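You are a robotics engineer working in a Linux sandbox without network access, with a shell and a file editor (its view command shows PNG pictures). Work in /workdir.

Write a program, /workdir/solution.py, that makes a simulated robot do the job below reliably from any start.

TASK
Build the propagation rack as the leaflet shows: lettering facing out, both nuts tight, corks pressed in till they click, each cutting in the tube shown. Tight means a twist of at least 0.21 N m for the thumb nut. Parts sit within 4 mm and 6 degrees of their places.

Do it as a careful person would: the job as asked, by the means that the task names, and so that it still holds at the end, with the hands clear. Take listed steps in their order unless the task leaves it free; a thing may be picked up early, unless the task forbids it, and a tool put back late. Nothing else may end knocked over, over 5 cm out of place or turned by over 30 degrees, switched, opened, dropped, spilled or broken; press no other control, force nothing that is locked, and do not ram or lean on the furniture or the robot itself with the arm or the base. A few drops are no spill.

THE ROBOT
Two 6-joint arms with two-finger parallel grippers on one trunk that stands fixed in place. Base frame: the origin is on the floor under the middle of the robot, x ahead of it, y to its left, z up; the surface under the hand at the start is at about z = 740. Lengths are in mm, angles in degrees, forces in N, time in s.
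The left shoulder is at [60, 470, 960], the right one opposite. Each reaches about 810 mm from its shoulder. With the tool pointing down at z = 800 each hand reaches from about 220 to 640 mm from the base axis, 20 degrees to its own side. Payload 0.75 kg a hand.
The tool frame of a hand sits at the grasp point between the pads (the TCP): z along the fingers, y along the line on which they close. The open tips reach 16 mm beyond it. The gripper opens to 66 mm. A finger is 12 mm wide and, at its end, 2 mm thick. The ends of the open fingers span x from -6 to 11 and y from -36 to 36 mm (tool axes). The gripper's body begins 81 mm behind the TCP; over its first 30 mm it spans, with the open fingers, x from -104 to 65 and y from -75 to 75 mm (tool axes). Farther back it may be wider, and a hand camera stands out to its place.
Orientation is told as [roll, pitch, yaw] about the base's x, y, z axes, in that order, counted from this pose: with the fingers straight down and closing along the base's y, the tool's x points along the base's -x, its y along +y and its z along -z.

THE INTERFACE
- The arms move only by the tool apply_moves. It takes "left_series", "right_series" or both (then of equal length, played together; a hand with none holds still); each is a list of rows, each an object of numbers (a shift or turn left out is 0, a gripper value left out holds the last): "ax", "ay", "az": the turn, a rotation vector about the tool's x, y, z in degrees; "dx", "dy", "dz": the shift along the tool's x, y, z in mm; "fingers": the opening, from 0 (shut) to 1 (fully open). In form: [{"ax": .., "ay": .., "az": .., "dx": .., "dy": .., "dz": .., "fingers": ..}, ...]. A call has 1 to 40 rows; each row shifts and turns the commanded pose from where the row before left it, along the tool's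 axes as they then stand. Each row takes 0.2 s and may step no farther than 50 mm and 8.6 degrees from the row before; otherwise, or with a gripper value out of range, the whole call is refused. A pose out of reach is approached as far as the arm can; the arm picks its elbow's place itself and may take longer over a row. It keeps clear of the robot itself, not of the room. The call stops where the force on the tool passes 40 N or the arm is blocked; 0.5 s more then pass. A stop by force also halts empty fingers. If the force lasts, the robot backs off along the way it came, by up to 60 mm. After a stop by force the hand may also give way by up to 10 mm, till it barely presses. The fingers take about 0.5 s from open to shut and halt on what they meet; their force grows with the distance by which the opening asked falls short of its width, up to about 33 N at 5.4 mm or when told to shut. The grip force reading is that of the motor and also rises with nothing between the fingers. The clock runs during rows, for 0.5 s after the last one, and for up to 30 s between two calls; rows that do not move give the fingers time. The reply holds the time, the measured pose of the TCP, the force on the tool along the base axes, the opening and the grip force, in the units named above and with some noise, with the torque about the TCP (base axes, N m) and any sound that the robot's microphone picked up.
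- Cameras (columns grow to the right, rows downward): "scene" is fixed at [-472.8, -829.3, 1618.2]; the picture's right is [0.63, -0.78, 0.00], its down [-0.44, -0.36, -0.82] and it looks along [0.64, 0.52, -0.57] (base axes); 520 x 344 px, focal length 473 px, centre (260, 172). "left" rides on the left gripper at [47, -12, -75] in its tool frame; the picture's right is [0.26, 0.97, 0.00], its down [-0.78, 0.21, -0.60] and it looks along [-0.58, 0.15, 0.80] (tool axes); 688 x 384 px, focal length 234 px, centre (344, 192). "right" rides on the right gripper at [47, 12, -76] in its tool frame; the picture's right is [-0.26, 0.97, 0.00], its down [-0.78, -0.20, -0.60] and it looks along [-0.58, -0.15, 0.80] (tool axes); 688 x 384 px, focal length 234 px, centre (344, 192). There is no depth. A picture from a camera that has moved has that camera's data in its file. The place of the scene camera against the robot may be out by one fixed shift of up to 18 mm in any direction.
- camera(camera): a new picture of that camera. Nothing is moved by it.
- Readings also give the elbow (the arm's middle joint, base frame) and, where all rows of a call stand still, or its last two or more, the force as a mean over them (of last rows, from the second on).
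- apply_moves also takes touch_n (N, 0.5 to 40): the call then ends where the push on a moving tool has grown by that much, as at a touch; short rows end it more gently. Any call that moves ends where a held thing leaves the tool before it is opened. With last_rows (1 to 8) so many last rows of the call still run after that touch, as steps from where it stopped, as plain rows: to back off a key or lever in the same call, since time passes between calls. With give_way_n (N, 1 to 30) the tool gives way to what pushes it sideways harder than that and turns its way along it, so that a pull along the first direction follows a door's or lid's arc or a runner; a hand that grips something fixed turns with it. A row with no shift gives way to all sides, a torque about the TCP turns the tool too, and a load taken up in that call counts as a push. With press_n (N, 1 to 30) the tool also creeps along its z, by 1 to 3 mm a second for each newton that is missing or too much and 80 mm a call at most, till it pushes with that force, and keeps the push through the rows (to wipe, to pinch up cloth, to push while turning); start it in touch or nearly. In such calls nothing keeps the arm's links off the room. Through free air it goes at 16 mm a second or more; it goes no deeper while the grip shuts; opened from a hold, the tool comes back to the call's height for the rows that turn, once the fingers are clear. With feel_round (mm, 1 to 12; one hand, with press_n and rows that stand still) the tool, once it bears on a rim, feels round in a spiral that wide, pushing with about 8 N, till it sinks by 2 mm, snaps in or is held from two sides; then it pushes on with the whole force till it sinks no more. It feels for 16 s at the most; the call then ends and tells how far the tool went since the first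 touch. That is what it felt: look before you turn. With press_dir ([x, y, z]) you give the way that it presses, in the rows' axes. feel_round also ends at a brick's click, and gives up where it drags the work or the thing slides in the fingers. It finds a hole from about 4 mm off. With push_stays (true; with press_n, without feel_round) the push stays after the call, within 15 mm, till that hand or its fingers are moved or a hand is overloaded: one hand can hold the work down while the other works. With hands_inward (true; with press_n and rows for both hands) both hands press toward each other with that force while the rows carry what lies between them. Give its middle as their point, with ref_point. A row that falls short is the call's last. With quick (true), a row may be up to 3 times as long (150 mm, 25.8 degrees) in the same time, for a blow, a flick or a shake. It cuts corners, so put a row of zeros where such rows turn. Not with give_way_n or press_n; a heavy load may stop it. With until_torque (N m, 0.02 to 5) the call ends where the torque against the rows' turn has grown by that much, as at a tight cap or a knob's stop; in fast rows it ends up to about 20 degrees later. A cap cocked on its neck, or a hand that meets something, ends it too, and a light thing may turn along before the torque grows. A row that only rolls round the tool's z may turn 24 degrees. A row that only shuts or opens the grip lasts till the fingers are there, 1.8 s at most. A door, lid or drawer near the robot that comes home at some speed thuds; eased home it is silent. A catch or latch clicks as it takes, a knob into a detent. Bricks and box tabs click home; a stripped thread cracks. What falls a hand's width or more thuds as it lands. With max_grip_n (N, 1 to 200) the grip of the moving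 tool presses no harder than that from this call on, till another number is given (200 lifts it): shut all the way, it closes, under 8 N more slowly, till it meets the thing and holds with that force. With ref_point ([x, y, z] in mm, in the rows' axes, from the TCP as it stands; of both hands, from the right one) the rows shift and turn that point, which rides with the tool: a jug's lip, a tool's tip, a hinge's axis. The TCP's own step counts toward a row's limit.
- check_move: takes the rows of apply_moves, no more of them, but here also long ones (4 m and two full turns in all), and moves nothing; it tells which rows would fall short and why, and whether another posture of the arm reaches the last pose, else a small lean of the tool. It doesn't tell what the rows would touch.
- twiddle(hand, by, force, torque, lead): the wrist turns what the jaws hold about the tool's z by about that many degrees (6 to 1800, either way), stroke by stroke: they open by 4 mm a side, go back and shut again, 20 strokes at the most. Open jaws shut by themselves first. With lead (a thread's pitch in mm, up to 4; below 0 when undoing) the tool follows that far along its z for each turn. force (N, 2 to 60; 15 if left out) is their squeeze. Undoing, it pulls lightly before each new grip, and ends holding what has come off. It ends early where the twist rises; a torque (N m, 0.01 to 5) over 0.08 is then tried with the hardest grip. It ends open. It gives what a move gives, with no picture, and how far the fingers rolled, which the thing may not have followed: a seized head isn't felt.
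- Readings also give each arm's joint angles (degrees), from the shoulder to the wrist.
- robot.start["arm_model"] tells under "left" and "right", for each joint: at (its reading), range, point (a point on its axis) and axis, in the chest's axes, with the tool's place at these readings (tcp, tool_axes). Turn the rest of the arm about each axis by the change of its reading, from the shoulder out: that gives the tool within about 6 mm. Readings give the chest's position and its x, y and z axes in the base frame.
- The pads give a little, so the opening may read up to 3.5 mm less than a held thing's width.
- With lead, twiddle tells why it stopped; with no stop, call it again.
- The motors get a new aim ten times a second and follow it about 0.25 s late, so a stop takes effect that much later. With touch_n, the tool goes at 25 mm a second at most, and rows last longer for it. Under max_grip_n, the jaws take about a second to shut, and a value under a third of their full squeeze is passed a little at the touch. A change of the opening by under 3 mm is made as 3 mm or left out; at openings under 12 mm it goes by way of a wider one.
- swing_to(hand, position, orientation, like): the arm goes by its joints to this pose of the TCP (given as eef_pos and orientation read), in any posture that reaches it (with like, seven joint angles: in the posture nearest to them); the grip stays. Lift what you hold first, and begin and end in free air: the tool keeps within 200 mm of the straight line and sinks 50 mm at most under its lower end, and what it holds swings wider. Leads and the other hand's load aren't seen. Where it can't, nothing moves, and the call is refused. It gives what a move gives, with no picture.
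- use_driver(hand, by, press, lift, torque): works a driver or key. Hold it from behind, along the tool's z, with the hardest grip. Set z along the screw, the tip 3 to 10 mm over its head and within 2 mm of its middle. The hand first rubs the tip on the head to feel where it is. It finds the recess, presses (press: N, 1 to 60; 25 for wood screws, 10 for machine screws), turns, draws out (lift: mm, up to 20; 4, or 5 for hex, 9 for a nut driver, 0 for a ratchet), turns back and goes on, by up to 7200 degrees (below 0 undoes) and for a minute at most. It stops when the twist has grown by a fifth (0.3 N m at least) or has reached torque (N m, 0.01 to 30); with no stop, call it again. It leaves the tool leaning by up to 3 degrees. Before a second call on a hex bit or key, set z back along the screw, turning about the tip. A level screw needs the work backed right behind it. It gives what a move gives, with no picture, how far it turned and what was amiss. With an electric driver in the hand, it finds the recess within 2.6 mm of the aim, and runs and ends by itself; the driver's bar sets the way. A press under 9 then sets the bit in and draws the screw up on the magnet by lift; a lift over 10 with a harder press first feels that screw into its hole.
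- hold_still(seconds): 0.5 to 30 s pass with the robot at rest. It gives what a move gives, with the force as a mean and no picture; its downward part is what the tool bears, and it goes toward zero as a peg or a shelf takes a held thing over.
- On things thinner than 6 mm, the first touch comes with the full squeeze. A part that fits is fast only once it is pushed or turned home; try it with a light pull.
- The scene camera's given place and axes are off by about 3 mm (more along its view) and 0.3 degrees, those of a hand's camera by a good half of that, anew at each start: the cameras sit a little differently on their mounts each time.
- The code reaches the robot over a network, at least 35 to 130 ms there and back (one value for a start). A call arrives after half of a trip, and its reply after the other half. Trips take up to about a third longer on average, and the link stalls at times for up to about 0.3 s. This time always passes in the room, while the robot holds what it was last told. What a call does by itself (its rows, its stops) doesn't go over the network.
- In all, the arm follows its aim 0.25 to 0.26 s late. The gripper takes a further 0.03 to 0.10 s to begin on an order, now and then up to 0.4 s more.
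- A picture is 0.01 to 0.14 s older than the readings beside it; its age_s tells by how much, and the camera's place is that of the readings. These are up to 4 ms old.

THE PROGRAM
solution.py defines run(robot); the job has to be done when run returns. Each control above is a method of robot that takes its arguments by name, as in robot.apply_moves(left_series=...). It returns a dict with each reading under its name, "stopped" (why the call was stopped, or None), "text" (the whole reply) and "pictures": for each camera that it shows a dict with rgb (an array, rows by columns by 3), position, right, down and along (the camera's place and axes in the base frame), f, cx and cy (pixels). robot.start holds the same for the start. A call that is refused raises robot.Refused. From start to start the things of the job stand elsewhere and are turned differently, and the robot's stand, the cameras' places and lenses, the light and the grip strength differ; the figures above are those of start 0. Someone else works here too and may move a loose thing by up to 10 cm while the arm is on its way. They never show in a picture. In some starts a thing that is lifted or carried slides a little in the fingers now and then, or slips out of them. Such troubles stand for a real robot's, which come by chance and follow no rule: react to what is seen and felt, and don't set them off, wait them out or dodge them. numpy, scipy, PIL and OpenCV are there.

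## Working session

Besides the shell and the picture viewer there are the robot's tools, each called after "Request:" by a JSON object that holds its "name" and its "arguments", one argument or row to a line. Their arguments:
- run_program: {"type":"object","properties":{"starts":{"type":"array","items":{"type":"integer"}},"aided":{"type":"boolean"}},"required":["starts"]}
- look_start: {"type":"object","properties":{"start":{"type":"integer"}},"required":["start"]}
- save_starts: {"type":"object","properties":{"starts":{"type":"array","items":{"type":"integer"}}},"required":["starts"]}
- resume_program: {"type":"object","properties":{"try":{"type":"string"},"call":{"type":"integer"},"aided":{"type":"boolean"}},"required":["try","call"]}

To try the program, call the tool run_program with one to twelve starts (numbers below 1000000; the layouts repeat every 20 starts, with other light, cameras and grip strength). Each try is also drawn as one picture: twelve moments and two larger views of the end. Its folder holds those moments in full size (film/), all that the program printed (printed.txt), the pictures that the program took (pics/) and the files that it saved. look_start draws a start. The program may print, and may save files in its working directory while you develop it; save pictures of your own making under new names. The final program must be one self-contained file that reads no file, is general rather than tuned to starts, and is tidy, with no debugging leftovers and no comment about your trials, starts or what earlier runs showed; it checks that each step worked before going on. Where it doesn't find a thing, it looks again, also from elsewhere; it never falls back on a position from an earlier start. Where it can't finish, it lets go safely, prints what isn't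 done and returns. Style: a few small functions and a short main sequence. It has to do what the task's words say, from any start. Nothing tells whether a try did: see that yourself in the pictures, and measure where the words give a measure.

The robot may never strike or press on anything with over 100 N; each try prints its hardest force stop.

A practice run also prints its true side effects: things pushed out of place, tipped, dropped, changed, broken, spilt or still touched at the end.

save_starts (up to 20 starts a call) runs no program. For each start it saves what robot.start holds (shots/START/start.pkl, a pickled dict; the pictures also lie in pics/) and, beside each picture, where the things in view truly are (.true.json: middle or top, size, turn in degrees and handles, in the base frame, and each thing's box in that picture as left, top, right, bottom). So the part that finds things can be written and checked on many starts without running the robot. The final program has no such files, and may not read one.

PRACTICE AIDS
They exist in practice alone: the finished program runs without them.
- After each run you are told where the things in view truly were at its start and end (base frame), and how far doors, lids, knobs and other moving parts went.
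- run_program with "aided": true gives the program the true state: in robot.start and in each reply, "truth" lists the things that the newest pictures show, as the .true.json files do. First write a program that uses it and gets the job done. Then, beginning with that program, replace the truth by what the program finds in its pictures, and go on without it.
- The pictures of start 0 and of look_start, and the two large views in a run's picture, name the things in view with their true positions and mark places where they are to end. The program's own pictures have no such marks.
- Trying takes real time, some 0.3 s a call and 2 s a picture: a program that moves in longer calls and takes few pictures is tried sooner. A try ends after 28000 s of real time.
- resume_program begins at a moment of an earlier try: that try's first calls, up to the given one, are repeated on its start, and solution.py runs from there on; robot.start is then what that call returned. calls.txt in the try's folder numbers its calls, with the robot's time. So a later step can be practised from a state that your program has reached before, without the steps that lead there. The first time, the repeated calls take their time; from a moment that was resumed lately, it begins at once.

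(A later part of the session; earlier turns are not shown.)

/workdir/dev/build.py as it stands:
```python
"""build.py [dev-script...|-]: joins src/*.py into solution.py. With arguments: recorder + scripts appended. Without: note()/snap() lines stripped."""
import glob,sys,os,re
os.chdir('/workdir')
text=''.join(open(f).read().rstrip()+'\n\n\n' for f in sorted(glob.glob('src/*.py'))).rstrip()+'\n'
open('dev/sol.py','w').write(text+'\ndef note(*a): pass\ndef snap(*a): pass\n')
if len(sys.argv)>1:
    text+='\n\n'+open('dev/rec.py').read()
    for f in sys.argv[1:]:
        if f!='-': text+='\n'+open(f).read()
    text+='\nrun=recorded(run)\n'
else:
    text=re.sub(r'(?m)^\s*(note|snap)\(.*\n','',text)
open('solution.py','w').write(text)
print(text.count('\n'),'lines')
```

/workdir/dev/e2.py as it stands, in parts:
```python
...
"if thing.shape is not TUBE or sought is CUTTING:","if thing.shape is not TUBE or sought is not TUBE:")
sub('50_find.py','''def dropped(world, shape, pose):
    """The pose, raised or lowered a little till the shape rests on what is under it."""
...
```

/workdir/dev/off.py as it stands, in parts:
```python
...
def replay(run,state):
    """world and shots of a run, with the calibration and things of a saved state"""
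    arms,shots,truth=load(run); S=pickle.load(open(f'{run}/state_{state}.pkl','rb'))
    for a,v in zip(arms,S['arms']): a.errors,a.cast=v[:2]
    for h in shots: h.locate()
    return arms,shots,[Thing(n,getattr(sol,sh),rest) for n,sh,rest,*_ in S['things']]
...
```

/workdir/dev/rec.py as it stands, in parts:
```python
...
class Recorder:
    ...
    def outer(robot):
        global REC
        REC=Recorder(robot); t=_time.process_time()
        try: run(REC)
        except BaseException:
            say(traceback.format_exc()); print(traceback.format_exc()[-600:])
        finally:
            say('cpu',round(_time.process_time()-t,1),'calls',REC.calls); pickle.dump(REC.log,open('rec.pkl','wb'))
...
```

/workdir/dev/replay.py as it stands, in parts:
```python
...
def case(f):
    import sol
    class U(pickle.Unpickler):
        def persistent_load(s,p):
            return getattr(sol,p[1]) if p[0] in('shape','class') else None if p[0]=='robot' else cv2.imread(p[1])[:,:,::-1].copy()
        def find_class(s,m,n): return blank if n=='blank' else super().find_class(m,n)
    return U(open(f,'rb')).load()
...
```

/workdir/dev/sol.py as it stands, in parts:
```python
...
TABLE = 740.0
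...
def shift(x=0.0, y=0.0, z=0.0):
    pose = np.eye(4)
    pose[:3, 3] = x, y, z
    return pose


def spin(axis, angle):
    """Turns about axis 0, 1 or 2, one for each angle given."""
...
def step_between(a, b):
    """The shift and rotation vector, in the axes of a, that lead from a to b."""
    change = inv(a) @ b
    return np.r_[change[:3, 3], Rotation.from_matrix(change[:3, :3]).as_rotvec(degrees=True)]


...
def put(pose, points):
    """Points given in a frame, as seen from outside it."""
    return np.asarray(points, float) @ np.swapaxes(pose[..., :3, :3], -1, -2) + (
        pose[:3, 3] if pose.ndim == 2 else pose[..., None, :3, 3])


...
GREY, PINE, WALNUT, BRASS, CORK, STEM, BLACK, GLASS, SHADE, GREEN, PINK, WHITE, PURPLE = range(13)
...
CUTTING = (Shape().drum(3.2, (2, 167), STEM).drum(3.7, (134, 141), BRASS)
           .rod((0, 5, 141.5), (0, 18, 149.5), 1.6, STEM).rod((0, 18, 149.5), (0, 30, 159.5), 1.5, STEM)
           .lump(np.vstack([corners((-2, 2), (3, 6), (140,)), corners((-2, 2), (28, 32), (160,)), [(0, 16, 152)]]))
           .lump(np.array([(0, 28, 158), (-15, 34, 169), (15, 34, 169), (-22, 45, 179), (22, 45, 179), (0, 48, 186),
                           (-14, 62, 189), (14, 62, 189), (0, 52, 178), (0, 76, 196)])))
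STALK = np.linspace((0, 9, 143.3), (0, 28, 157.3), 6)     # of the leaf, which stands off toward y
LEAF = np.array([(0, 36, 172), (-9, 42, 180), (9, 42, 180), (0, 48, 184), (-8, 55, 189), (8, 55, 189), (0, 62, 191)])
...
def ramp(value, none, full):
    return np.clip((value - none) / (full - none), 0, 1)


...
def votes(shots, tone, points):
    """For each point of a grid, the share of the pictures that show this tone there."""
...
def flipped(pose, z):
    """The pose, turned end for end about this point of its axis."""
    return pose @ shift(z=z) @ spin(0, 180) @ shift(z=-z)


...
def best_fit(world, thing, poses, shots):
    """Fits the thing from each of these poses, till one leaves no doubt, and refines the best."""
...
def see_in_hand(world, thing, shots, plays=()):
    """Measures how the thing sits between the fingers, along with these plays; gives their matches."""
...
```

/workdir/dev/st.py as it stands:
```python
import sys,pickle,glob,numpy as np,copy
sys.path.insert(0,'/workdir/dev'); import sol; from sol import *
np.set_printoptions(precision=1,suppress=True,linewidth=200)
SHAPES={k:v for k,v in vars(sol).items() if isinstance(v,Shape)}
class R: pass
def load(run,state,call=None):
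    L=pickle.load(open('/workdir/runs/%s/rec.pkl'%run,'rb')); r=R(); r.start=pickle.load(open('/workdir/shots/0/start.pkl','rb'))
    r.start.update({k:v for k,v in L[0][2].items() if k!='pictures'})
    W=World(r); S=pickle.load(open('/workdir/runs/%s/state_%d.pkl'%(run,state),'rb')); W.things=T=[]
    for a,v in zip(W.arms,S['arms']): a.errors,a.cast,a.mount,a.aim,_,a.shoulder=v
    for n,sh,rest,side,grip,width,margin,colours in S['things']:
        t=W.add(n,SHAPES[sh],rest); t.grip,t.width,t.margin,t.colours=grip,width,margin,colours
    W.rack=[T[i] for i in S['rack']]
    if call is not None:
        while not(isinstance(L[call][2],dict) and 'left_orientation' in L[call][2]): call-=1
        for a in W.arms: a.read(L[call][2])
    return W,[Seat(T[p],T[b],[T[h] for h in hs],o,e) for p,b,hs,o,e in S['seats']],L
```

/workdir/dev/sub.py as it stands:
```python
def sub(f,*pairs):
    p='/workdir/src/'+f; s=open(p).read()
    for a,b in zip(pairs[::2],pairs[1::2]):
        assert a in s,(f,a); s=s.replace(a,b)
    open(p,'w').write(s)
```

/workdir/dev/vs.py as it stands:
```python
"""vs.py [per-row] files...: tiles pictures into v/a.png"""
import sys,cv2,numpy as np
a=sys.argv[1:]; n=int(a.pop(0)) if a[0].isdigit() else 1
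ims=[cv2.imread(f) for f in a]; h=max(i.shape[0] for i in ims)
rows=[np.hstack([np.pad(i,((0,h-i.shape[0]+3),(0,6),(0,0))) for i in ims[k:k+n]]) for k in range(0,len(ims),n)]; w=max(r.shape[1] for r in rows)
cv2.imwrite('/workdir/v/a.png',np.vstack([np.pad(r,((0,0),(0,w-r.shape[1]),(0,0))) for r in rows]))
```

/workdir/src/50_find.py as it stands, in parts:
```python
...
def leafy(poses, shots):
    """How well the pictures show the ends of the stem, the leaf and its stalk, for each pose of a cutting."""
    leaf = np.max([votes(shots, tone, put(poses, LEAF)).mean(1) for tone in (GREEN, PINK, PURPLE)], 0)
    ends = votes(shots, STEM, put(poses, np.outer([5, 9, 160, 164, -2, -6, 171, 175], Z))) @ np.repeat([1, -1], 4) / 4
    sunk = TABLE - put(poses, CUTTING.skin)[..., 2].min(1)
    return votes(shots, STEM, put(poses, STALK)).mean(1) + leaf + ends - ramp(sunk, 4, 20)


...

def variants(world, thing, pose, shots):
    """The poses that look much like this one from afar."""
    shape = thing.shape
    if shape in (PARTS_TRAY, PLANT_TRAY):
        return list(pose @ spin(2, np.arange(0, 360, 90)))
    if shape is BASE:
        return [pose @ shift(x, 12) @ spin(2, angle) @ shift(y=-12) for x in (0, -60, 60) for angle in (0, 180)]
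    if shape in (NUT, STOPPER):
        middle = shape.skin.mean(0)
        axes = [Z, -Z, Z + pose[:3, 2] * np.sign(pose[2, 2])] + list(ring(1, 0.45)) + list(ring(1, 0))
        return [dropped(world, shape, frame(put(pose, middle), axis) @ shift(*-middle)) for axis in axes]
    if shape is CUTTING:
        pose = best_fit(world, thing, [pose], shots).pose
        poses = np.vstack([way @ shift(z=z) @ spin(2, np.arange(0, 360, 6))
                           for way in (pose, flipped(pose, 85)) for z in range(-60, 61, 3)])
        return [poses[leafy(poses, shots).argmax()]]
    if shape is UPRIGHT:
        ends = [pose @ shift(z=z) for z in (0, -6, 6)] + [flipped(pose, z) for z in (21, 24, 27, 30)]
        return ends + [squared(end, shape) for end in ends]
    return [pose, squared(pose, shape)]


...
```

View /workdir/v/a.png

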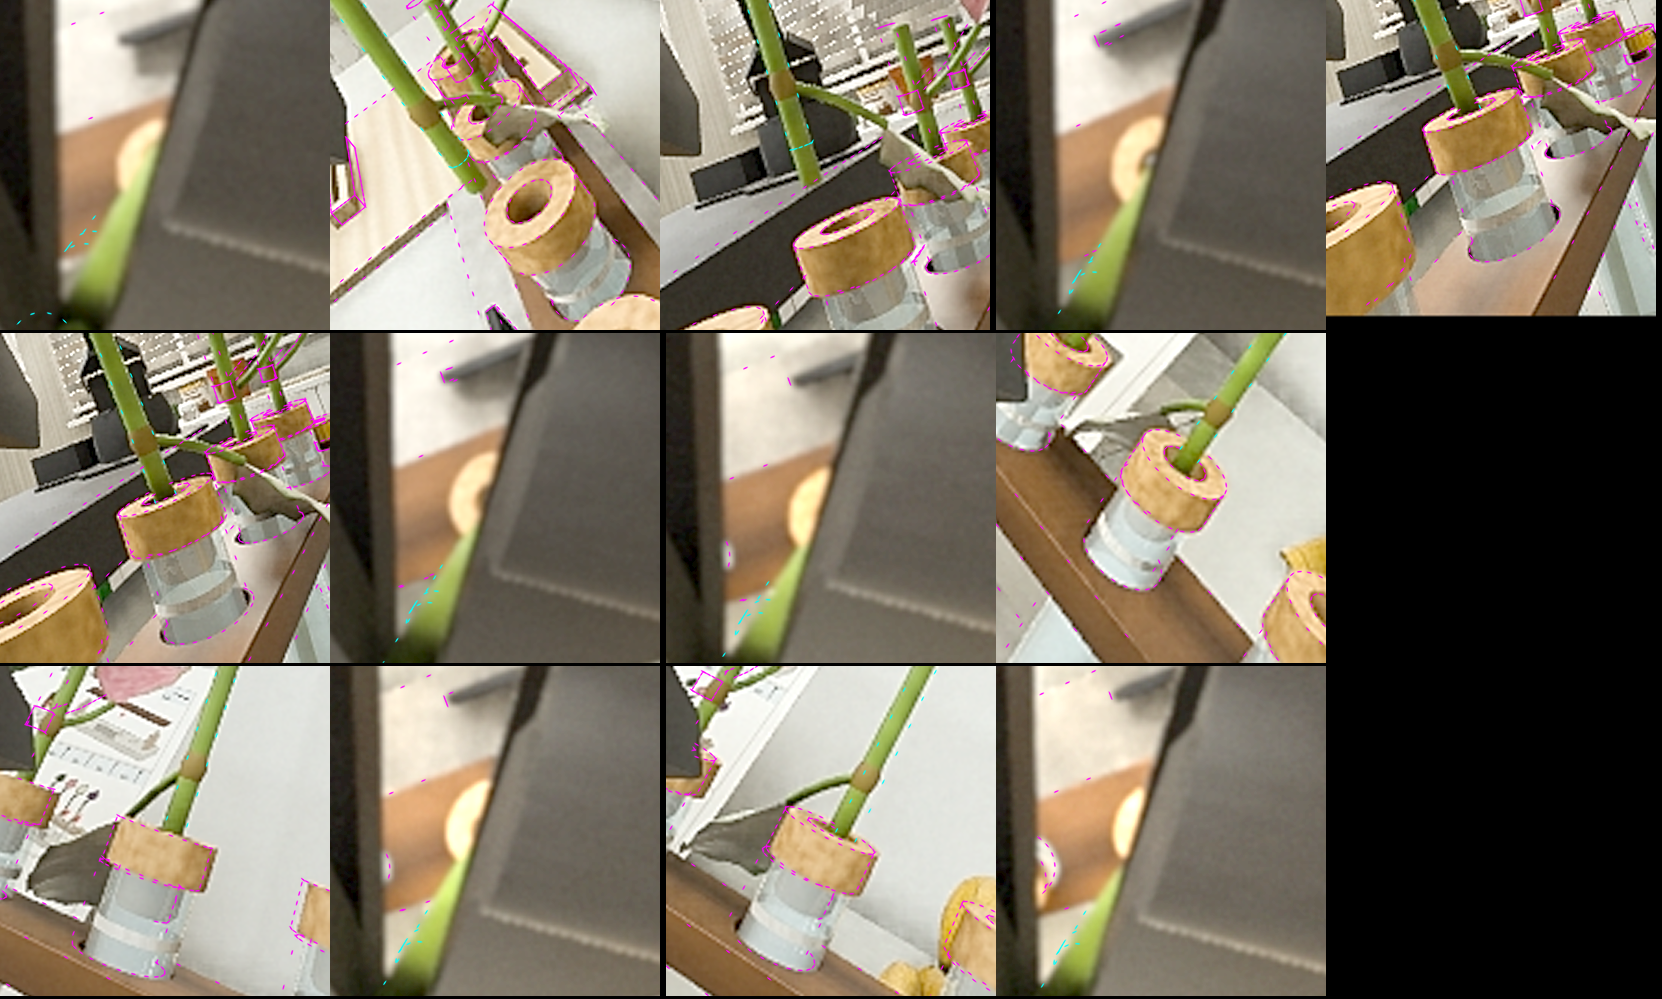

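```bash
cd /workdir; S=runs/051_start808/snap; python3 dev/vs.py 1 $S/002* $S/060* $S/061*; grep -n "CUTTING =" -B3 -A10 src/15_shapes.py; cat /tmp/rp808.txt; ls cases/051_start808 | grep -i "white\|closer"| tr '\n' ' '; grep -n "^fit white" runs/051_start808/out.txt | head -5 | cut -c1-150; sed -n 1,80p src/45_world.py
```

```text
102-NUT = Shape().drum(14.8, (7, 16), BRASS).drum(7.5, (0, 7), BRASS).bores(2.9, 16).bores(2.9, 0, face=-1)
103-STOPPER = Shape().drum(14.9, (0.3, 12), CORK).drum(9.2, (-10, 0.3), CORK).bores(7.3, 12).bores(4, -10, face=-1)
104-TUBE, BAND = Shape().drum(12.4, (0, 110), GLASS), 95     # a pale band runs round it at that height
105:CUTTING = (Shape().drum(3.2, (2, 167), STEM).drum(3.7, (134, 141), BRASS)
106-           .rod((0, 5, 141.5), (0, 18, 149.5), 1.6, STEM).rod((0, 18, 149.5), (0, 30, 159.5), 1.5, STEM)
107-           .lump(np.vstack([corners((-2, 2), (3, 6), (140,)), corners((-2, 2), (28, 32), (160,)), [(0, 16, 152)]]))
108-           .lump(np.array([(0, 28, 158), (-15, 34, 169), (15, 34, 169), (-22, 45, 179), (22, 45, 179), (0, 48, 186),
109-                           (-14, 62, 189), (14, 62, 189), (0, 52, 178), (0, 76, 196)])))
110-STALK = np.linspace((0, 9, 143.3), (0, 28, 157.3), 6)     # of the leaf, which stands off toward y
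111-LEAF = np.array([(0, 36, 172), (-9, 42, 180), (9, 42, 180), (0, 48, 184), (-8, 55, 189), (8, 55, 189), (0, 62, 191)])
112-PARTS_TRAY = (Shape().block((-110, 110), (-110, 110), (0, 8.7), PINE).block((-100, 100), (55, 105), (8.7, 24.7), PINE)
113-              .block((-50, 50), (-90, -70), (8.7, 21.7), PINE))
114-PLANT_TRAY = (Shape().block((-115, 115), (-100, 100), (0, 8.3), PINE).block((-110, 110), (-80, -40), (8.3, 43.3), PINE)
115-              .block((-110, 110), (8, 32), (8.3, 63.3), PINE).bores(13.5, 43.3, SLOTS, -60).bores(4.5, 63.3, SLOTS, 20))
54:fit white cutting [ 486.14 -551.23  749.48] 87.44 0.35 283.43 [0.29]
55:fit white cutting [ 476.86 -581.78  747.66] 90.47 0.56 194.34 [0.57]
1977:fit white cutting [415.79 -84.44 833.86] 0.64 0.13 98.8 [0.14]
1978:fit white cutting [414.4  -81.6  840.91] 0.34 0.13 118.53 [0.13]
1979:fit white cutting [ 365.52 -319.46  843.22] 2.85 0.06 107.27 [0.06]
# ---------------------------------------------------------------- moving clear of things

BERTH = 22     # the arms keep this much farther from each other than from things


class World:
    """The arms and all that is known of the things on the table."""

    def __init__(self, robot):
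        self.robot = robot
        self.arms = left, right = Arm(robot, "left"), Arm(robot, "right")
        left.other, right.other = right, left
        self.things = [Thing("platform", PLATFORM, shift(9))]
        self.rack = []     # the base and all that is on it

    def add(self, name, shape, pose=None):
        self.things.append(Thing(name, shape, pose))
        return self.things[-1]

    def of(self, shape):
        return [thing for thing in self.things if thing.shape is shape]

    def clicks(self):
        return sum(arm.clicks for arm in self.arms)

    def but(self, *left_out):
        """The things whose places are known, but for these."""
        return [thing for thing in self.things if thing not in left_out and thing.pose is not None]


def gaps(spheres, things):
    """The least gap from each set of spheres to the table and to those of the things that no hand holds."""
    centres, radii = spheres[..., :3].reshape(-1, 3), spheres[..., 3].ravel()
    gap = np.minimum(centres[:, 2] - TABLE - radii, 30)
    for thing in things:
        if not thing.arm:
            skin, local = thing.shape.skin, put(inv(thing.pose), centres)
            to_box = np.maximum(skin.min(0) - local, local - skin.max(0)).max(1)
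            near = to_box - radii < gap
            apart = np.maximum(distances(thing.shape.solids, local[near]).min(1), to_box[near])
            gap[near] = np.minimum(gap[near], apart - radii[near])
    return gap.reshape(spheres.shape[:-1]).min(-1)


def room_for(arm, q, things):
    """How much room the arm and its load have in these postures: to the things, and to the other arm's berth."""
    body = arm.body(q)
    return np.stack([gaps(body, things), ball_gaps(body, arm.other.body(arm.other.q)) - BERTH], -1)


def strain(q):
    """Grows where an arm is stretched out or near a joint's end; infinite where it cannot go."""
    near = np.minimum(q - JOINT_LOW, JOINT_HIGH - q) / [10, 8, 14, 15, 14, 15]
    return np.nan_to_num(np.exp(-near).sum(-1) + np.abs(q[..., 3]) / 300, nan=np.inf)


def route(arm, goal, things):
    """Postures that lead to the goal with room to spare; none if there is no way."""
    ends, carries_tube = np.array([arm.q, goal]), bool(arm.held) and arm.held.shape is TUBE
    tools, end_room = arm.tool(ends), room_for(arm, ends, things)

    def clear(a, b):
        path = np.linspace(a, b, int(abs(b - a) @ [.7, .7, .5, .25, .25, .15]) + 3)
        poses = arm.tool(path)
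        if carries_tube and tilt(poses @ arm.held.grip).max() > 25:
            return False
        away = cdist(poses[:, :3, 3], tools[:, :3, 3])[..., None]
        return (room_for(arm, path, things) > np.minimum((end_room - 1 + growth * away).min(1), margin)).all()

    def legs(a, b):
        """The postures that lead from a to b, if they are clear; a tube is set upright again and again."""
        stops = list(np.linspace(a, b, 2 + carries_tube * int(abs(b - a).max() / 55 + 0.55)))
        for i in range(1, len(stops) - 1):
            top = arm.tool(stops[i]) @ arm.held.grip @ shift(z=100)
            stops[i] = arm.solve(frame(top[:3, 3], Z, top[:3, 0]) @ shift(z=-100) @ inv(arm.held.grip))
        return stops if np.isfinite(stops).all() and all(map(clear, stops, stops[1:])) else []

    def near(end):
        ways = RANDOM.normal([-20, 0, 100], [50, 50, 70], (30, 3)) * RANDOM.uniform(0.3, 1.3, (30, 1))
        vias = arm.solve(np.array([shift(*way) @ tools[end] @ shift(z=-RANDOM.uniform(0, 60)) for way in ways]))
```

View /workdir/v/a.png

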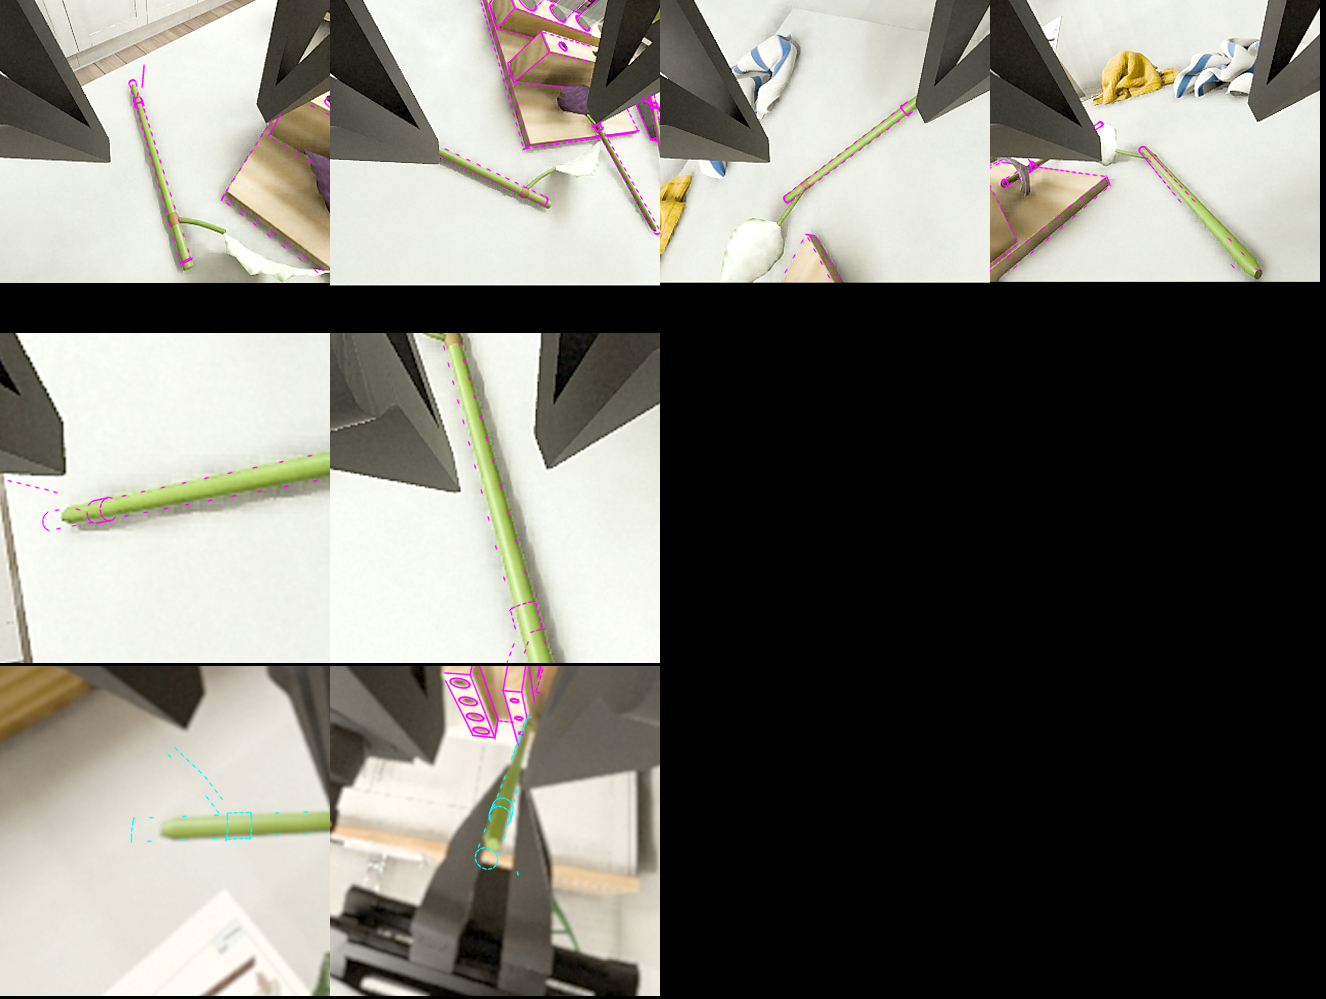

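```bash
cd /workdir; sleep 420; cat /tmp/rp808.txt; ls cases/051_start808 | grep -i "white\|closer"| tr '\n' ' '; cat src/30_calib.py | sed -n 1,75p; sed -n 1,60p src/15_shapes.py
```

```text
0090_closer_pink-cutting.pkl 0102_closer_white-cutting.pkl 0114_closer_purple-cutting.pkl 1435_confirm_take_white-cutting.pkl 1454_see_in_hand_take_white-cutting.pkl 1459_confirm_take_white-cutting.pkl 1485_see_in_hand_line_up_white-cutting.pkl 1565_see_in_hand_has_entered_white-cutting.pkl 1584_see_in_hand_line_up_white-cutting.pkl 1605_see_in_hand_has_entered_white-cutting.pkl 1622_see_in_hand_line_up_white-cutting.pkl 1629_see_in_hand_line_up_white-cutting.pkl 1651_see_in_hand_has_entered_white-cutting.pkl 1668_see_in_hand_line_up_white-cutting.pkl 1687_see_in_hand_has_entered_white-cutting.pkl 1703_see_in_hand_take_white-cutting.pkl 1707_confirm_take_white-cutting.pkl 1734_see_in_hand_line_up_white-cutting.pkl 1741_see_in_hand_line_up_white-cutting.pkl 1762_see_in_hand_line_up_white-cutting.pkl 1783_see_in_hand_line_up_white-cutting.pkl 1789_see_in_hand_line_up_white-cutting.pkl 1801_see_in_hand_line_up_white-cutting.pkl 1819_see_in_hand_take_white-cutting.pkl 1823_confirm_take_white-cutting.pkl 1844_see_in_hand_take_white-cutting.pkl 1849_confirm_take_white-cutting.pkl 1874_see_in_hand_line_up_white-cutting.pkl 1895_see_in_hand_line_up_white-cutting.pkl 1907_see_in_hand_line_up_white-cutting.pkl 1914_see_in_hand_line_up_white-cutting.pkl 1934_see_in_hand_line_up_white-cutting.pkl 1954_see_in_hand_line_up_white-cutting.pkl 1972_see_in_hand_take_white-cutting.pkl 1976_confirm_take_white-cutting.pkl 1997_see_in_hand_take_white-cutting.pkl 2001_confirm_take_white-cutting.pkl 2033_closer_white-cutting.pkl 2120_closer_white-cutting.pkl 2127_confirm_take_white-cutting.pkl # ----------------------------------------------------------------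 pictures and calibration

def ramp(value, none, full):
    return np.clip((value - none) / (full - none), 0, 1)


# How well a colour suits each material, from its redness, yellowness and lightness (all logarithms).
TONES = {
    GREY: lambda r, y, l: ramp(abs(r) + abs(y), .2, .1) * ramp(l, -.9, -.5),
    PINE: lambda r, y, l: ramp(r + y, .06, .14) * ramp(r - .45 * y, .1, .06) * ramp(r, 0, .03) * ramp(y, 1.1, .8),
    WALNUT: lambda r, y, l: ramp(r - .3 * y, .1, .16) * ramp(l, -.25, -.45) * ramp(y, .03, .12) * ramp(y, 1.3, 1),
    BRASS: lambda r, y, l: ramp(y - 2 * r, .1, .45) * ramp(r, .05, .13),
    CORK: lambda r, y, l: ramp(r - .22 * y + .11 * l, .06, .1) * ramp(y - .6 * r, -.02, .03) * ramp(l - r, -1.4, -1.1),
    STEM: lambda r, y, l: ramp(r - .07 * y, 0, -.07) * ramp(y, .15, .35),
    BLACK: lambda r, y, l: ramp(l, -.55, -.85) * ramp(abs(r) + abs(y), .8, .5),
    GLASS: lambda r, y, l: ramp(r, .15, .05) * ramp(l, -1.4, -.9),
    SHADE: lambda r, y, l: ramp(l, -.25, -.5) * ramp(abs(r) + abs(y), .3, .15),
    GREEN: lambda r, y, l: ramp(r - .3 * y, -.02, -.08) * ramp(y, .8, .6) * ramp(y, 0, .06) * ramp(l, -.3, -.6),
    PINK: lambda r, y, l: ramp(r, .08, .16) * ramp(y - .5 * r, .04, -.02) * ramp(y, -.2, -.1) * ramp(l, -.75, -.45),
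    WHITE: lambda r, y, l: ramp(abs(r) + abs(y), .25, .12) * ramp(l, -.7, -.4),
    PURPLE: lambda r, y, l: (ramp(r - .5 * y, .05, .14) * ramp(r, 0, .06) * ramp(y, .3, .15)
                             * ramp(l + 2 * y, -.3, -.55))}


class Shot:
    """A picture from a hand's camera, with the state of both arms when it was taken."""

    def __init__(self, arm):
        arm.order("hold_still", seconds=0.5)
        picture = arm.robot.camera(camera=arm.side)["pictures"][arm.side]
        self.arm, self.rgb = arm, np.asarray(picture["rgb"], np.uint8)
        self.f, self.centre = picture["f"], np.array([picture["cx"], picture["cy"]]) - 0.5
        self.size, self.maps = np.array(self.rgb.shape[1::-1]), {}
        self.q, self.hands = arm.q, {hand: (hand.q, hand.width) for hand in (arm, arm.other)}
        self.locate()
        grid = np.stack(np.meshgrid(np.arange(4, self.size[0], 8), np.arange(4, self.size[1], 8)), -1) - 0.5
        far = put(self.pose, 600 * self.rays(grid.reshape(-1, 2)))
        self.covered = hidden(self.blockers, self.eye, far, 1.0).reshape(grid.shape[:2]).astype(np.float32)
        free = self.free()[::4, ::4]
        self.white = np.percentile(self.rgb[::4, ::4][free | ~free.any()].mean(1), 85)

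    @property
    def eye(self):
        return self.pose[:3, 3]

    def level(self, tone, colours):
        red, green, blue = np.moveaxis(np.log(colours / self.arm.cast + np.float32(8)), -1, 0)
        return TONES[tone](red - green, green - blue, (red + green + blue) / 3 - float(np.log(self.white + 8)))

    def layers(self, tone):
        """Two maps in bytes: where this tone is seen, and where anything is."""
        if tone not in self.maps:
            level = self.level(tone, cv2.blur(self.rgb, (2, 2)))
            self.maps = {tone: np.uint8(255 * self.free()[..., None] * np.dstack([level, np.ones_like(level)]))}
        return self.maps[tone]

    def locate(self):
        self.pose = self.arm.camera(self.q)
        self.blockers = [solid for arm, (q, width) in self.hands.items()
                         for solid in placed(hand_solids(width), arm.tool(q))]

    def pixels(self, points):
        seen = (points - self.eye) @ self.pose[:3, :3]
        return seen[..., :2] / np.maximum(seen[..., 2:], 1e-3) * self.f + self.centre

    def colours(self, points):
        columns, rows = self.pixels(points).round().astype(int).clip(0, self.size - 1).T
        return self.rgb[rows, columns]

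    def inside(self, pixels, margin=3):
        return ((pixels > margin) & (pixels < self.size - 1 - margin)).all(-1)

    def rays(self, pixels):
        """Directions in the camera's own axes."""
        return unit(np.concatenate([(pixels - self.centre) / self.f, np.ones_like(pixels[..., :1])], -1))
# ---------------------------------------------------------------- models of the things

class Shape:
    """A rigid model: convex solids, and points along its edges to be looked for in pictures."""

    def __init__(self):
        self.solids, self.rods = [], []
        self.edges = np.zeros((0, 4, 3))    # point, step to the next one, normals of its faces (one at a hole)
        self.tones = np.zeros(0, int)
        self.skin = np.zeros((0, 3))

    def edge(self, points, steps, normals, others, tone):
        self.edges = np.vstack([self.edges, np.stack(np.broadcast_arrays(points, steps, normals, others), 1)])
        self.tones = np.r_[self.tones, [tone] * len(points)]

    def line(self, start, end, normal, other, tone):
        count = int(np.sqrt(norm(end - start)) * 1.4 + 0.31)
        step = (end - start) / count
        self.edge(start + np.outer(np.arange(count) + 0.5, step), step, normal, other, tone)

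    def block(self, xs, ys, zs, tone):
        self.solids.append(hull(corners(xs, ys, zs)))
        grid = [np.linspace(low, high, int((high - low) / 12) + 2) for low, high in (xs, ys, zs)]
        self.skin = np.vstack([self.skin, corners(*grid)])
        limits, axes = np.array([xs, ys, zs], float), np.eye(3)
        for axis, a, b in itertools.product(range(3), (0, 1), (0, 1)):
            i, j = (axis + 1) % 3, (axis + 2) % 3
            ends = limits[i, a] * axes[i] + limits[j, b] * axes[j] + np.outer(limits[axis], axes[axis])
            self.line(*ends, (2 * a - 1) * axes[i], (2 * b - 1) * axes[j], tone)
        return self

    def circle(self, radius, z, x, y, face, side, tone):
        count = int(radius * 0.8 + 10.13)
        out = ring(1, 0, count)
        self.edge(ring(radius, z, count, x, y), np.cross(Z, out) * radius * 2 * np.pi / count,
                  face * Z, out * side, tone)

    def rod(self, start, end, radius, tone):
        """The two sides of something round, which shift with the viewpoint."""
        self.rods.append((frame(start, np.subtract(end, start)), norm(np.subtract(end, start)), radius, tone))
        return self

    def drum(self, radius, zs, tone):
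        self.solids.append(hull(np.vstack([ring(radius, z) for z in zs])))
        levels = np.linspace(*zs, int((zs[1] - zs[0]) / 8) + 2)
        self.skin = np.vstack([self.skin] + [ring(radius, z, 8) for z in levels])
        self.rod(zs[0] * Z, zs[1] * Z, radius, tone)
        for z, face in zip(zs, (-1, 1)):
            self.circle(radius, z, 0, 0, face, 1, tone)
        return self

    def lump(self, points):
        """A solid without edges to look for."""
        self.solids.append(hull(points))
        self.skin = np.vstack([self.skin, points])
        return self

    def bores(self, radius, z, xs=(0,), y=0, face=1):
        for x in xs:
            self.circle(radius, z, x, y, face, 0, self.tones[0])
```

```bash
cd /workdir/dev; export OMP_NUM_THREADS=1 OPENBLAS_NUM_THREADS=1; cat > t_end.py <<'E'
"""t_end.py: end-for-end margins of the cuttings in the recorded close views."""
from st import *
import replay,os
from replay import blank
sol.note=lambda *a:None
np.set_printoptions(precision=2)
def parts(poses,shots):
    leaf=np.max([votes(shots,tone,put(poses,LEAF)).mean(1) for tone in(GREEN,PINK,PURPLE)],0)
    ends=votes(shots,STEM,put(poses,np.outer([5,9,160,164,-2,-6,171,175],Z)))@np.repeat([1,-1],4)/4
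    sunk=TABLE-put(poses,CUTTING.skin)[...,2].min(1)
    node=votes(shots,STEM,put(poses,np.outer([128,131,144,147,136,137,138,139],Z)))@np.repeat([1,-1],4)/4
    brass=votes(shots,BRASS,put(poses,np.outer([128,131,144,147,136,137,138,139],Z)))@np.repeat([-1,1],4)/4
    return np.array([votes(shots,STEM,put(poses,STALK)).mean(1),leaf,ends,-ramp(sunk,4,20),node,brass]).T
for f in sorted(glob.glob('/workdir/cases/*/*closer*cutting.pkl')):
    (W,t,shots),_,_=replay.case(f); last=t.pose; t.pose=None
    fit=best_fit(W,t,[last],shots)
    if fit.match<.25: continue
    pose=fit.pose; out=[]
    for way in(pose,flipped(pose,85)):
        poses=np.vstack([way@shift(z=z)@spin(2,np.arange(0,360,6)) for z in range(-60,61,3)])
        P=parts(poses,shots); i=P[:,:4].sum(1).argmax(); j=P.sum(1).argmax(); out.append((P[i],P[j].sum()))
    print(f[15:].replace('_start','/').replace('closer_','').replace('-cutting.pkl','').ljust(22),'%.2f'%fit.match,out[0][0],out[1][0],'old %.2f new %.2f'%(out[0][0][:4].sum()-out[1][0][:4].sum(),out[0][1]-out[1][1]),flush=True)
E
timeout 570 python3 t_end.py; cat /tmp/rp808.txt
```

```text
036/201/0091_green     0.74 [ 0.83  0.82  0.94 -0.    0.78  0.21] [ 0.22  0.    0.93 -0.   -0.    0.  ] old 1.44 new 2.43
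036/202/0091_purple    0.81 [ 0.94  0.78  0.89 -0.    0.84  0.47] [ 0.16  0.    0.93 -0.    0.    0.  ] old 1.52 new 2.83
036/202/1579_white     0.70 [ 0.89  0.    0.33 -0.    0.51  0.42] [ 0.    0.04  0.39 -0.01  0.    0.  ] old 0.80 new 1.73
036/204/0094_pink      0.67 [ 0.9   0.61  0.9  -0.    0.26  0.14] [ 0.41  0.03  0.91 -0.    0.01  0.  ] old 1.06 new 1.46
036/204/0110_purple    0.71 [ 0.66  0.87  0.65 -0.08  0.07  0.05] [ 0.6   0.27  0.82 -0.09  0.    0.  ] old 0.52 new 1.20
036/204/1660_purple    0.69 [ 0.89  0.87  0.47 -0.    0.43  0.34] [ 0.    0.01  0.47 -0.    0.    0.  ] old 1.75 new 3.28
036/205/1712_purple    0.76 [ 0.79  0.34  0.85 -0.    0.66  0.49] [ 0.18  0.02  0.86 -0.    0.01  0.  ] old 0.93 new 2.65
036/208/0091_pink      0.82 [ 0.84  0.57  0.67 -0.    0.84  0.41] [ 0.34  0.    0.68 -0.   -0.01  0.  ] old 1.06 new 2.31
036/208/0105_white     0.64 [ 0.92  0.    0.83 -0.    0.36  0.07] [ 0.28  0.02  0.88 -0.    0.01  0.  ] old 0.57 new 1.43
036/208/0118_purple    0.84 [ 0.94  0.8   0.83 -0.    0.9   0.36] [ 0.42  0.    0.88 -0.   -0.    0.  ] old 1.28 new 2.54
036/208/1516_green     0.77 [ 0.84  0.67  0.86 -0.    0.18 -0.02] [ 0.48  0.06  0.91 -0.    0.    0.  ] old 0.92 new 1.46
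036/208/1713_green     0.73 [ 0.41  0.    0.89 -0.   -0.    0.  ] [ 0.67  0.29  0.87 -0.02  0.41  0.06] old -0.50 new -1.11
036/208/1798_green     0.59 [ 0.87  0.61  0.24 -0.    0.48  0.31] [ 0.09  0.02  0.3  -0.01  0.   -0.06] old 1.32 new 2.13
036/211/0090_green     0.73 [ 0.87  0.78  0.9  -0.    0.3   0.06] [ 0.46  0.04  0.92 -0.    0.    0.  ] old 1.13 new 1.65
036/213/0091_white     0.47 [ 0.8   0.    0.79 -0.    0.49  0.26] [ 0.4   0.05  0.83 -0.    0.    0.  ] old 0.32 new 1.06
036/213/1596_white     0.65 [ 0.78  0.    0.79 -0.    0.79  0.29] [ 0.31  0.    0.86 -0.   -0.01  0.  ] old 0.40 new 1.50
036/213/1686_white     0.55 [ 0.88  0.    0.36 -0.    0.5   0.34] [ 0.    0.01  0.41 -0.    0.    0.  ] old 0.82 new 1.67
036/214/0090_green     0.84 [ 0.84  0.8   0.75 -0.    0.72  0.24] [ 0.54  0.02  0.77 -0.    0.    0.  ] old 1.06 new 2.03
036/217/0091_green     0.75 [ 0.77  0.66  0.73 -0.    0.82  0.29] [ 0.42  0.01  0.73 -0.   -0.05  0.  ] old 1.00 new 2.16
045/601/0090_green     0.79 [ 0.9   0.74  0.75 -0.    0.59  0.15] [ 0.25  0.    0.75 -0.   -0.05  0.  ] old 1.40 new 2.16
045/602/0090_purple    0.82 [ 0.92  0.87  0.88 -0.    0.68  0.34] [ 0.17  0.    0.92 -0.   -0.    0.  ] old 1.58 new 2.60
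045/606/0090_white     0.85 [ 0.9   0.    0.86 -0.    0.42  0.18] [ 0.31  0.01  0.9  -0.   -0.    0.  ] old 0.55 new 1.56
045/611/0103_green     0.71 [ 0.66  0.89  0.7  -0.    0.7   0.29] [ 0.49  0.    0.7  -0.   -0.    0.  ] old 1.05 new 2.04
045/611/1645_pink      0.62 [ 0.86  0.83  0.48 -0.    0.95  0.69] [ 0.31  0.02  0.42 -0.    0.    0.  ] old 1.41 new 3.05
045/611/1721_pink      0.64 [ 0.8   0.72  0.06 -0.    0.65  0.52] [ 0.17  0.01  0.16 -0.    0.   -0.01] old 1.25 new 2.42
045/613/0089_white     0.65 [ 0.87  0.02  0.74 -0.    0.22  0.08] [ 0.6  0.   0.7 -0.   0.   0. ] old 0.33 new 0.86
045/614/0091_green     0.83 [ 0.6   0.79  0.4  -0.    0.38  0.05] [ 0.53  0.12  0.37 -0.    0.03  0.  ] old 0.77 new 1.29
045/617/0090_green     0.81 [ 0.76  0.68  0.74 -0.    0.86  0.44] [ 0.42  0.    0.76 -0.   -0.04  0.  ] old 0.99 new 2.31
051/801/0090_green     0.62 [ 0.55  0.71  0.9  -0.    0.75  0.23] [ 0.28  0.    0.89 -0.   -0.02  0.  ] old 0.98 new 1.98
051/808/0090_pink      0.63 [ 0.65  0.45  0.93 -0.    0.93  0.67] [ 0.38  0.    0.91 -0.    0.    0.  ] old 0.74 new 2.35
051/808/0102_white     0.35 [ 0.36  0.    0.51 -0.    0.04 -0.01] [ 0.44  0.04  0.51 -0.   -0.01  0.  ] old -0.11 new 0.26
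051/808/0114_purple    0.69 [ 0.89  0.75  0.78 -0.    0.61  0.25] [ 0.32  0.    0.76 -0.   -0.    0.  ] old 1.34 new 2.20
051/808/2120_white     0.63 [ 0.94  0.08  0.46 -0.    0.95  0.79] [ 0.    0.14  0.46 -0.   -0.07  0.  ] old 0.87 new 2.64
```

```bash
cd /workdir/dev; export OMP_NUM_THREADS=1 OPENBLAS_NUM_THREADS=1; cat > /tmp/e1.py <<'E'
from sub import sub
sub('50_find.py','''    """How well the pictures show the ends of the stem, the leaf and its stalk, for each pose of a cutting."""
    leaf = np.max([votes(shots, tone, put(poses, LEAF)).mean(1) for tone in (GREEN, PINK, PURPLE)], 0)
    ends = votes(shots, STEM, put(poses, np.outer([5, 9, 160, 164, -2, -6, 171, 175], Z))) @ np.repeat([1, -1], 4) / 4
    sunk = TABLE - put(poses, CUTTING.skin)[..., 2].min(1)
    return votes(shots, STEM, put(poses, STALK)).mean(1) + leaf + ends - ramp(sunk, 4, 20)
''','''    """How well the pictures show the stem's ends and brown node, the leaf and its stalk, for each pose of a cutting."""
    leaf = np.max([votes(shots, tone, put(poses, LEAF)).mean(1) for tone in (GREEN, PINK, PURPLE)], 0)
    green, not_green = [votes(shots, STEM, put(poses, np.outer(heights, Z))).sum(1) / 4 for heights in
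                        ([5, 9, 128, 131, 144, 147, 160, 164], [-6, -2, 136, 137, 138, 139, 171, 175])]
    sunk = TABLE - put(poses, CUTTING.skin)[..., 2].min(1)
    return votes(shots, STEM, put(poses, STALK)).mean(1) + leaf + green - not_green - ramp(sunk, 4, 20)
''','''def variants(world''','''def by_leaf(pose, shots, reach, bias=0.0):
    """The pose of a cutting, slid along its stem, turned about it and end for end as suits the pictures best."""
    poses = np.vstack([way @ shift(z=z) @ spin(2, np.arange(0, 360, 6))
                       for way in (pose, flipped(pose, 85)) for z in range(-reach, reach + 1, 3)])
    return poses[(leafy(poses, shots) + bias * poses[:, :3, 2] @ pose[:3, 2]).argmax()]


def variants(world''','''        pose = best_fit(world, thing, [pose], shots).pose
        poses = np.vstack([way @ shift(z=z) @ spin(2, np.arange(0, 360, 6))
                           for way in (pose, flipped(pose, 85)) for z in range(-60, 61, 3)])
        return [poses[leafy(poses, shots).argmax()]]
''','''        for reach in (60, 30):
            pose = by_leaf(best_fit(world, thing, [pose], shots).pose, shots, reach)
        return [pose]
''')
E
PYTHONPATH=.:$PYTHONPATH python3 /tmp/e1.py; python3 build.py - ; cat > t_end2.py <<'E'
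"""t_end2.py: the cuttings' poses from the recorded close views, and the end-for-end lead in the hand."""
from st import *
import replay,os,time
sol.note=lambda *a:None
def lead(pose,shots,reach):
    out=[]
    for way in(pose,flipped(pose,85)):
        poses=np.vstack([way@shift(z=z)@spin(2,np.arange(0,360,6)) for z in range(-reach,reach+1,3)]); out.append(leafy(poses,shots).max())
    return out
if sys.argv[1]=='c':
  for f in sorted(glob.glob('/workdir/cases/*/*closer*cutting.pkl')):
    (W,t,shots),_,_=replay.case(f); last=t.pose; t.pose=None; t0=time.time()
    fit=best_fit(W,t,variants(W,t,last,shots),shots)
    if fit.match<.25: continue
    a,b=lead(fit.pose,shots,30)
    print(f[15:].replace('_start','/').replace('closer_','').replace('-cutting.pkl','').ljust(22),'%.2f  %.2f %.2f'%(fit.match,a,b),step_between(last,fit.pose).round(),'%.1fs'%(time.time()-t0),flush=True)
else:
  for f in sorted(glob.glob('/workdir/cases/*/*see_in_hand*cutting.pkl'))[::-1]:
    a,k,seat=replay.case(f); W,t,shots=a[:3]; t0=time.time()
    try: see_in_hand(*a,**k)
    except Trouble as e: pass
    x,y=lead(t.pose,shots,15)
    print(f[15:].replace('_start','/').replace('see_in_hand_','').replace('-cutting.pkl','').ljust(34),len(shots),'%.2f %.2f %.2f'%(x,y,y-x),flush=True)
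E
(timeout 560 python3 t_end2.py c > /tmp/c.txt 2>&1 & timeout 560 python3 t_end2.py h > /tmp/h.txt 2>&1; wait); cat /tmp/c.txt; wc -l /tmp/h.txt; ls ../cases/*/*see_in_hand*cutting.pkl | wc -l; sort -k5 -n -r /tmp/h.txt | head -50
```

```text
2308 lines
036/201/0091_green     0.72  3.33 1.15 [ 1.  1. -1.  0.  0. -1.] 0.9s
036/202/0091_purple    0.81  3.45 1.09 [ 1.  1. -1. -0.  0. -1.] 0.8s
036/202/1579_white     0.73  1.67 0.41 [-4.  9.  0.  3.  1. -3.] 0.7s
036/204/0094_pink      0.68  2.70 1.37 [ 1.  2. -1.  0. -1.  2.] 0.8s
036/204/0110_purple    0.74  2.24 1.43 [ 3. -1.  5. -0.  0. -4.] 0.8s
036/204/1660_purple    0.74  2.81 0.47 [ 0.  5.  1.  1. -0.  2.] 0.8s
036/205/1712_purple    0.76  2.93 1.06 [-0. -1.  0. -0. -0.  2.] 0.8s
036/208/0091_pink      0.82  2.91 1.01 [-2. -0.  1. -0. -0. -0.] 0.8s
036/208/0105_white     0.70  2.27 1.17 [  2.   3.  -3.  -0.  -0. -20.] 0.8s
036/208/0118_purple    0.84  3.54 1.26 [-2. -1.  1. -0.  0. -6.] 0.8s
036/208/1516_green     0.77  2.71 1.46 [-1. -0.  1. -0.  0. -4.] 0.8s
036/208/1713_green     0.84  2.52 1.32 [  2.   1. 169. 173.  49.  -0.] 0.8s
036/208/1798_green     0.66  2.32 0.33 [-4. -8.  5. -4.  2.  6.] 0.7s
036/211/0090_green     0.74  2.88 1.39 [-1.  0.  1.  0.  0. -7.] 0.7s
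036/213/0091_white     0.67  1.71 1.13 [ 3.  1. 34.  1.  1.  7.] 0.7s
036/213/1596_white     0.63  2.45 1.26 [14. -7.  1. -2. -4.  4.] 0.8s
036/213/1686_white     0.56  1.75 0.32 [ 0.  5. -0.  2. -0.  1.] 0.8s
036/214/0090_green     0.85  3.17 1.33 [-2.  5.  2.  2.  0. -9.] 0.9s
036/217/0091_green     0.75  2.99 1.12 [ 0. -0.  0. -0.  0. -1.] 0.9s
045/601/0090_green     0.79  2.97 0.97 [ 1.  1. -0.  0. -0.  0.] 0.8s
045/602/0090_purple    0.81  3.31 1.09 [ 2.  1. -1. -0.  0.  2.] 0.9s
045/606/0090_white     0.85  2.20 1.22 [-1.  1.  0. -0. -0. -1.] 0.9s
045/611/0103_green     0.70  2.93 1.18 [-1.  1.  1.  0.  0.  1.] 0.9s
045/611/1645_pink      0.63  3.13 0.67 [ 8. -3.  1. -1. -2.  2.] 0.9s
045/611/1721_pink      0.69  2.32 0.37 [  1.  -2.  -2.  -3.   1. -10.] 0.8s
045/613/0089_white     0.66  1.89 1.32 [ 4. -5. -3.  0. -0. -5.] 0.9s
045/614/0091_green     0.86  2.90 1.30 [-2.  2. -3.  3.  0. -4.] 0.8s
045/617/0090_green     0.81  3.03 1.15 [ 1. -0.  0. -0. -0. -1.] 0.8s
051/801/0090_green     0.61  2.96 1.16 [ 1.  1. -1. -1.  0.  3.] 0.9s
051/808/0090_pink      0.51  2.91 1.27 [ 2.  3.  1. -0. -0.  3.] 0.8s
051/808/0102_white     0.58  2.24 1.07 [ 2. -2. -8.  4.  1. -8.] 0.8s
051/808/0114_purple    0.71  3.01 1.08 [  2.  -1.   3.  -0.  -1. -10.] 0.8s
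051/808/2120_white     0.63  2.43 0.59 [ 1. -0. -0. -0. -1. -0.] 0.8s
157 /tmp/h.txt
188
051/808/1819_take_white            2 1.59 2.91 1.32
051/808/1783_line_up_white         3 1.29 2.61 1.32
    return max(width - 5, 1.2) < arm.width < width + 3 and arm.squeeze > 2
051/808/1584_line_up_white         3 0.72 1.89 1.16
051/808/1789_line_up_white         5 1.17 2.26 1.09
051/808/1734_line_up_white         3 1.09 2.07 0.98
051/808/1954_line_up_white         3 1.48 2.44 0.96
051/808/1934_line_up_white         3 1.47 2.43 0.96
051/808/1454_take_white            2 1.47 2.39 0.92
051/808/1907_line_up_white         3 1.48 2.38 0.91
051/808/1874_line_up_white         3 1.13 2.04 0.91
051/808/1485_line_up_white         3 1.39 2.29 0.90
051/808/1914_line_up_white         5 1.07 1.95 0.88
051/808/1972_take_white            2 1.38 2.21 0.83
051/808/1895_line_up_white         3 1.39 2.21 0.82
051/808/1622_line_up_white         3 1.10 1.88 0.78
051/808/1762_line_up_white         3 1.47 2.21 0.75
051/808/1801_line_up_white         3 1.64 2.37 0.73
051/808/1741_line_up_white         5 0.99 1.70 0.71
051/808/1997_take_white            2 1.76 2.39 0.63
051/808/1844_take_white            2 1.57 2.13 0.56
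051/808/1687_has_entered_white     2 1.22 1.73 0.52
051/808/1565_has_entered_white     2 1.18 1.70 0.52
051/808/1605_has_entered_white     2 1.27 1.76 0.49
051/808/1703_take_white            2 1.44 1.83 0.39
051/808/1629_line_up_white         5 1.53 1.91 0.37
051/808/2191_take_white            2 0.88 1.23 0.35
051/808/1668_line_up_white         3 1.52 1.76 0.24
045/614/1551_has_entered_green     2 1.15 1.38 0.23
045/611/1599_has_entered_white     2 1.15 1.36 0.22
045/603/1464_has_entered_pink      2 1.14 1.31 0.17
045/617/2069_has_entered_purple    2 1.11 1.26 0.16
051/808/2166_take_white            2 1.10 1.20 0.10
045/618/1371_has_entered_pink      2 1.18 1.27 0.09
045/603/1525_has_entered_white     2 1.25 1.31 0.06
045/617/2008_has_entered_white     2 1.27 1.32 0.05
045/617/1944_has_entered_pink      2 1.38 1.43 0.05
045/606/1572_has_entered_pink      2 1.23 1.28 0.05
051/808/2235_has_entered_white     2 1.27 1.30 0.03
045/611/1684_has_entered_pink      2 1.23 1.26 0.02
Traceback (most recent call last):
AttributeError: 'Arm' object has no attribute 'squeeze'
051/808/2148_take_white            2 0.60 0.60 0.00
051/808/1651_has_entered_white     2 1.68 1.68 -0.00
  File "/workdir/dev/t_end2.py", line 20, in <module>
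  File "/workdir/dev/sol.py", line 1738, in see_in_hand
  File "/workdir/dev/sol.py", line 1684, in check_hold
  File "/workdir/dev/sol.py", line 1680, in holding
    ~~~~~~~~~~^^^^^^^
    try: see_in_hand(*a,**k)
```

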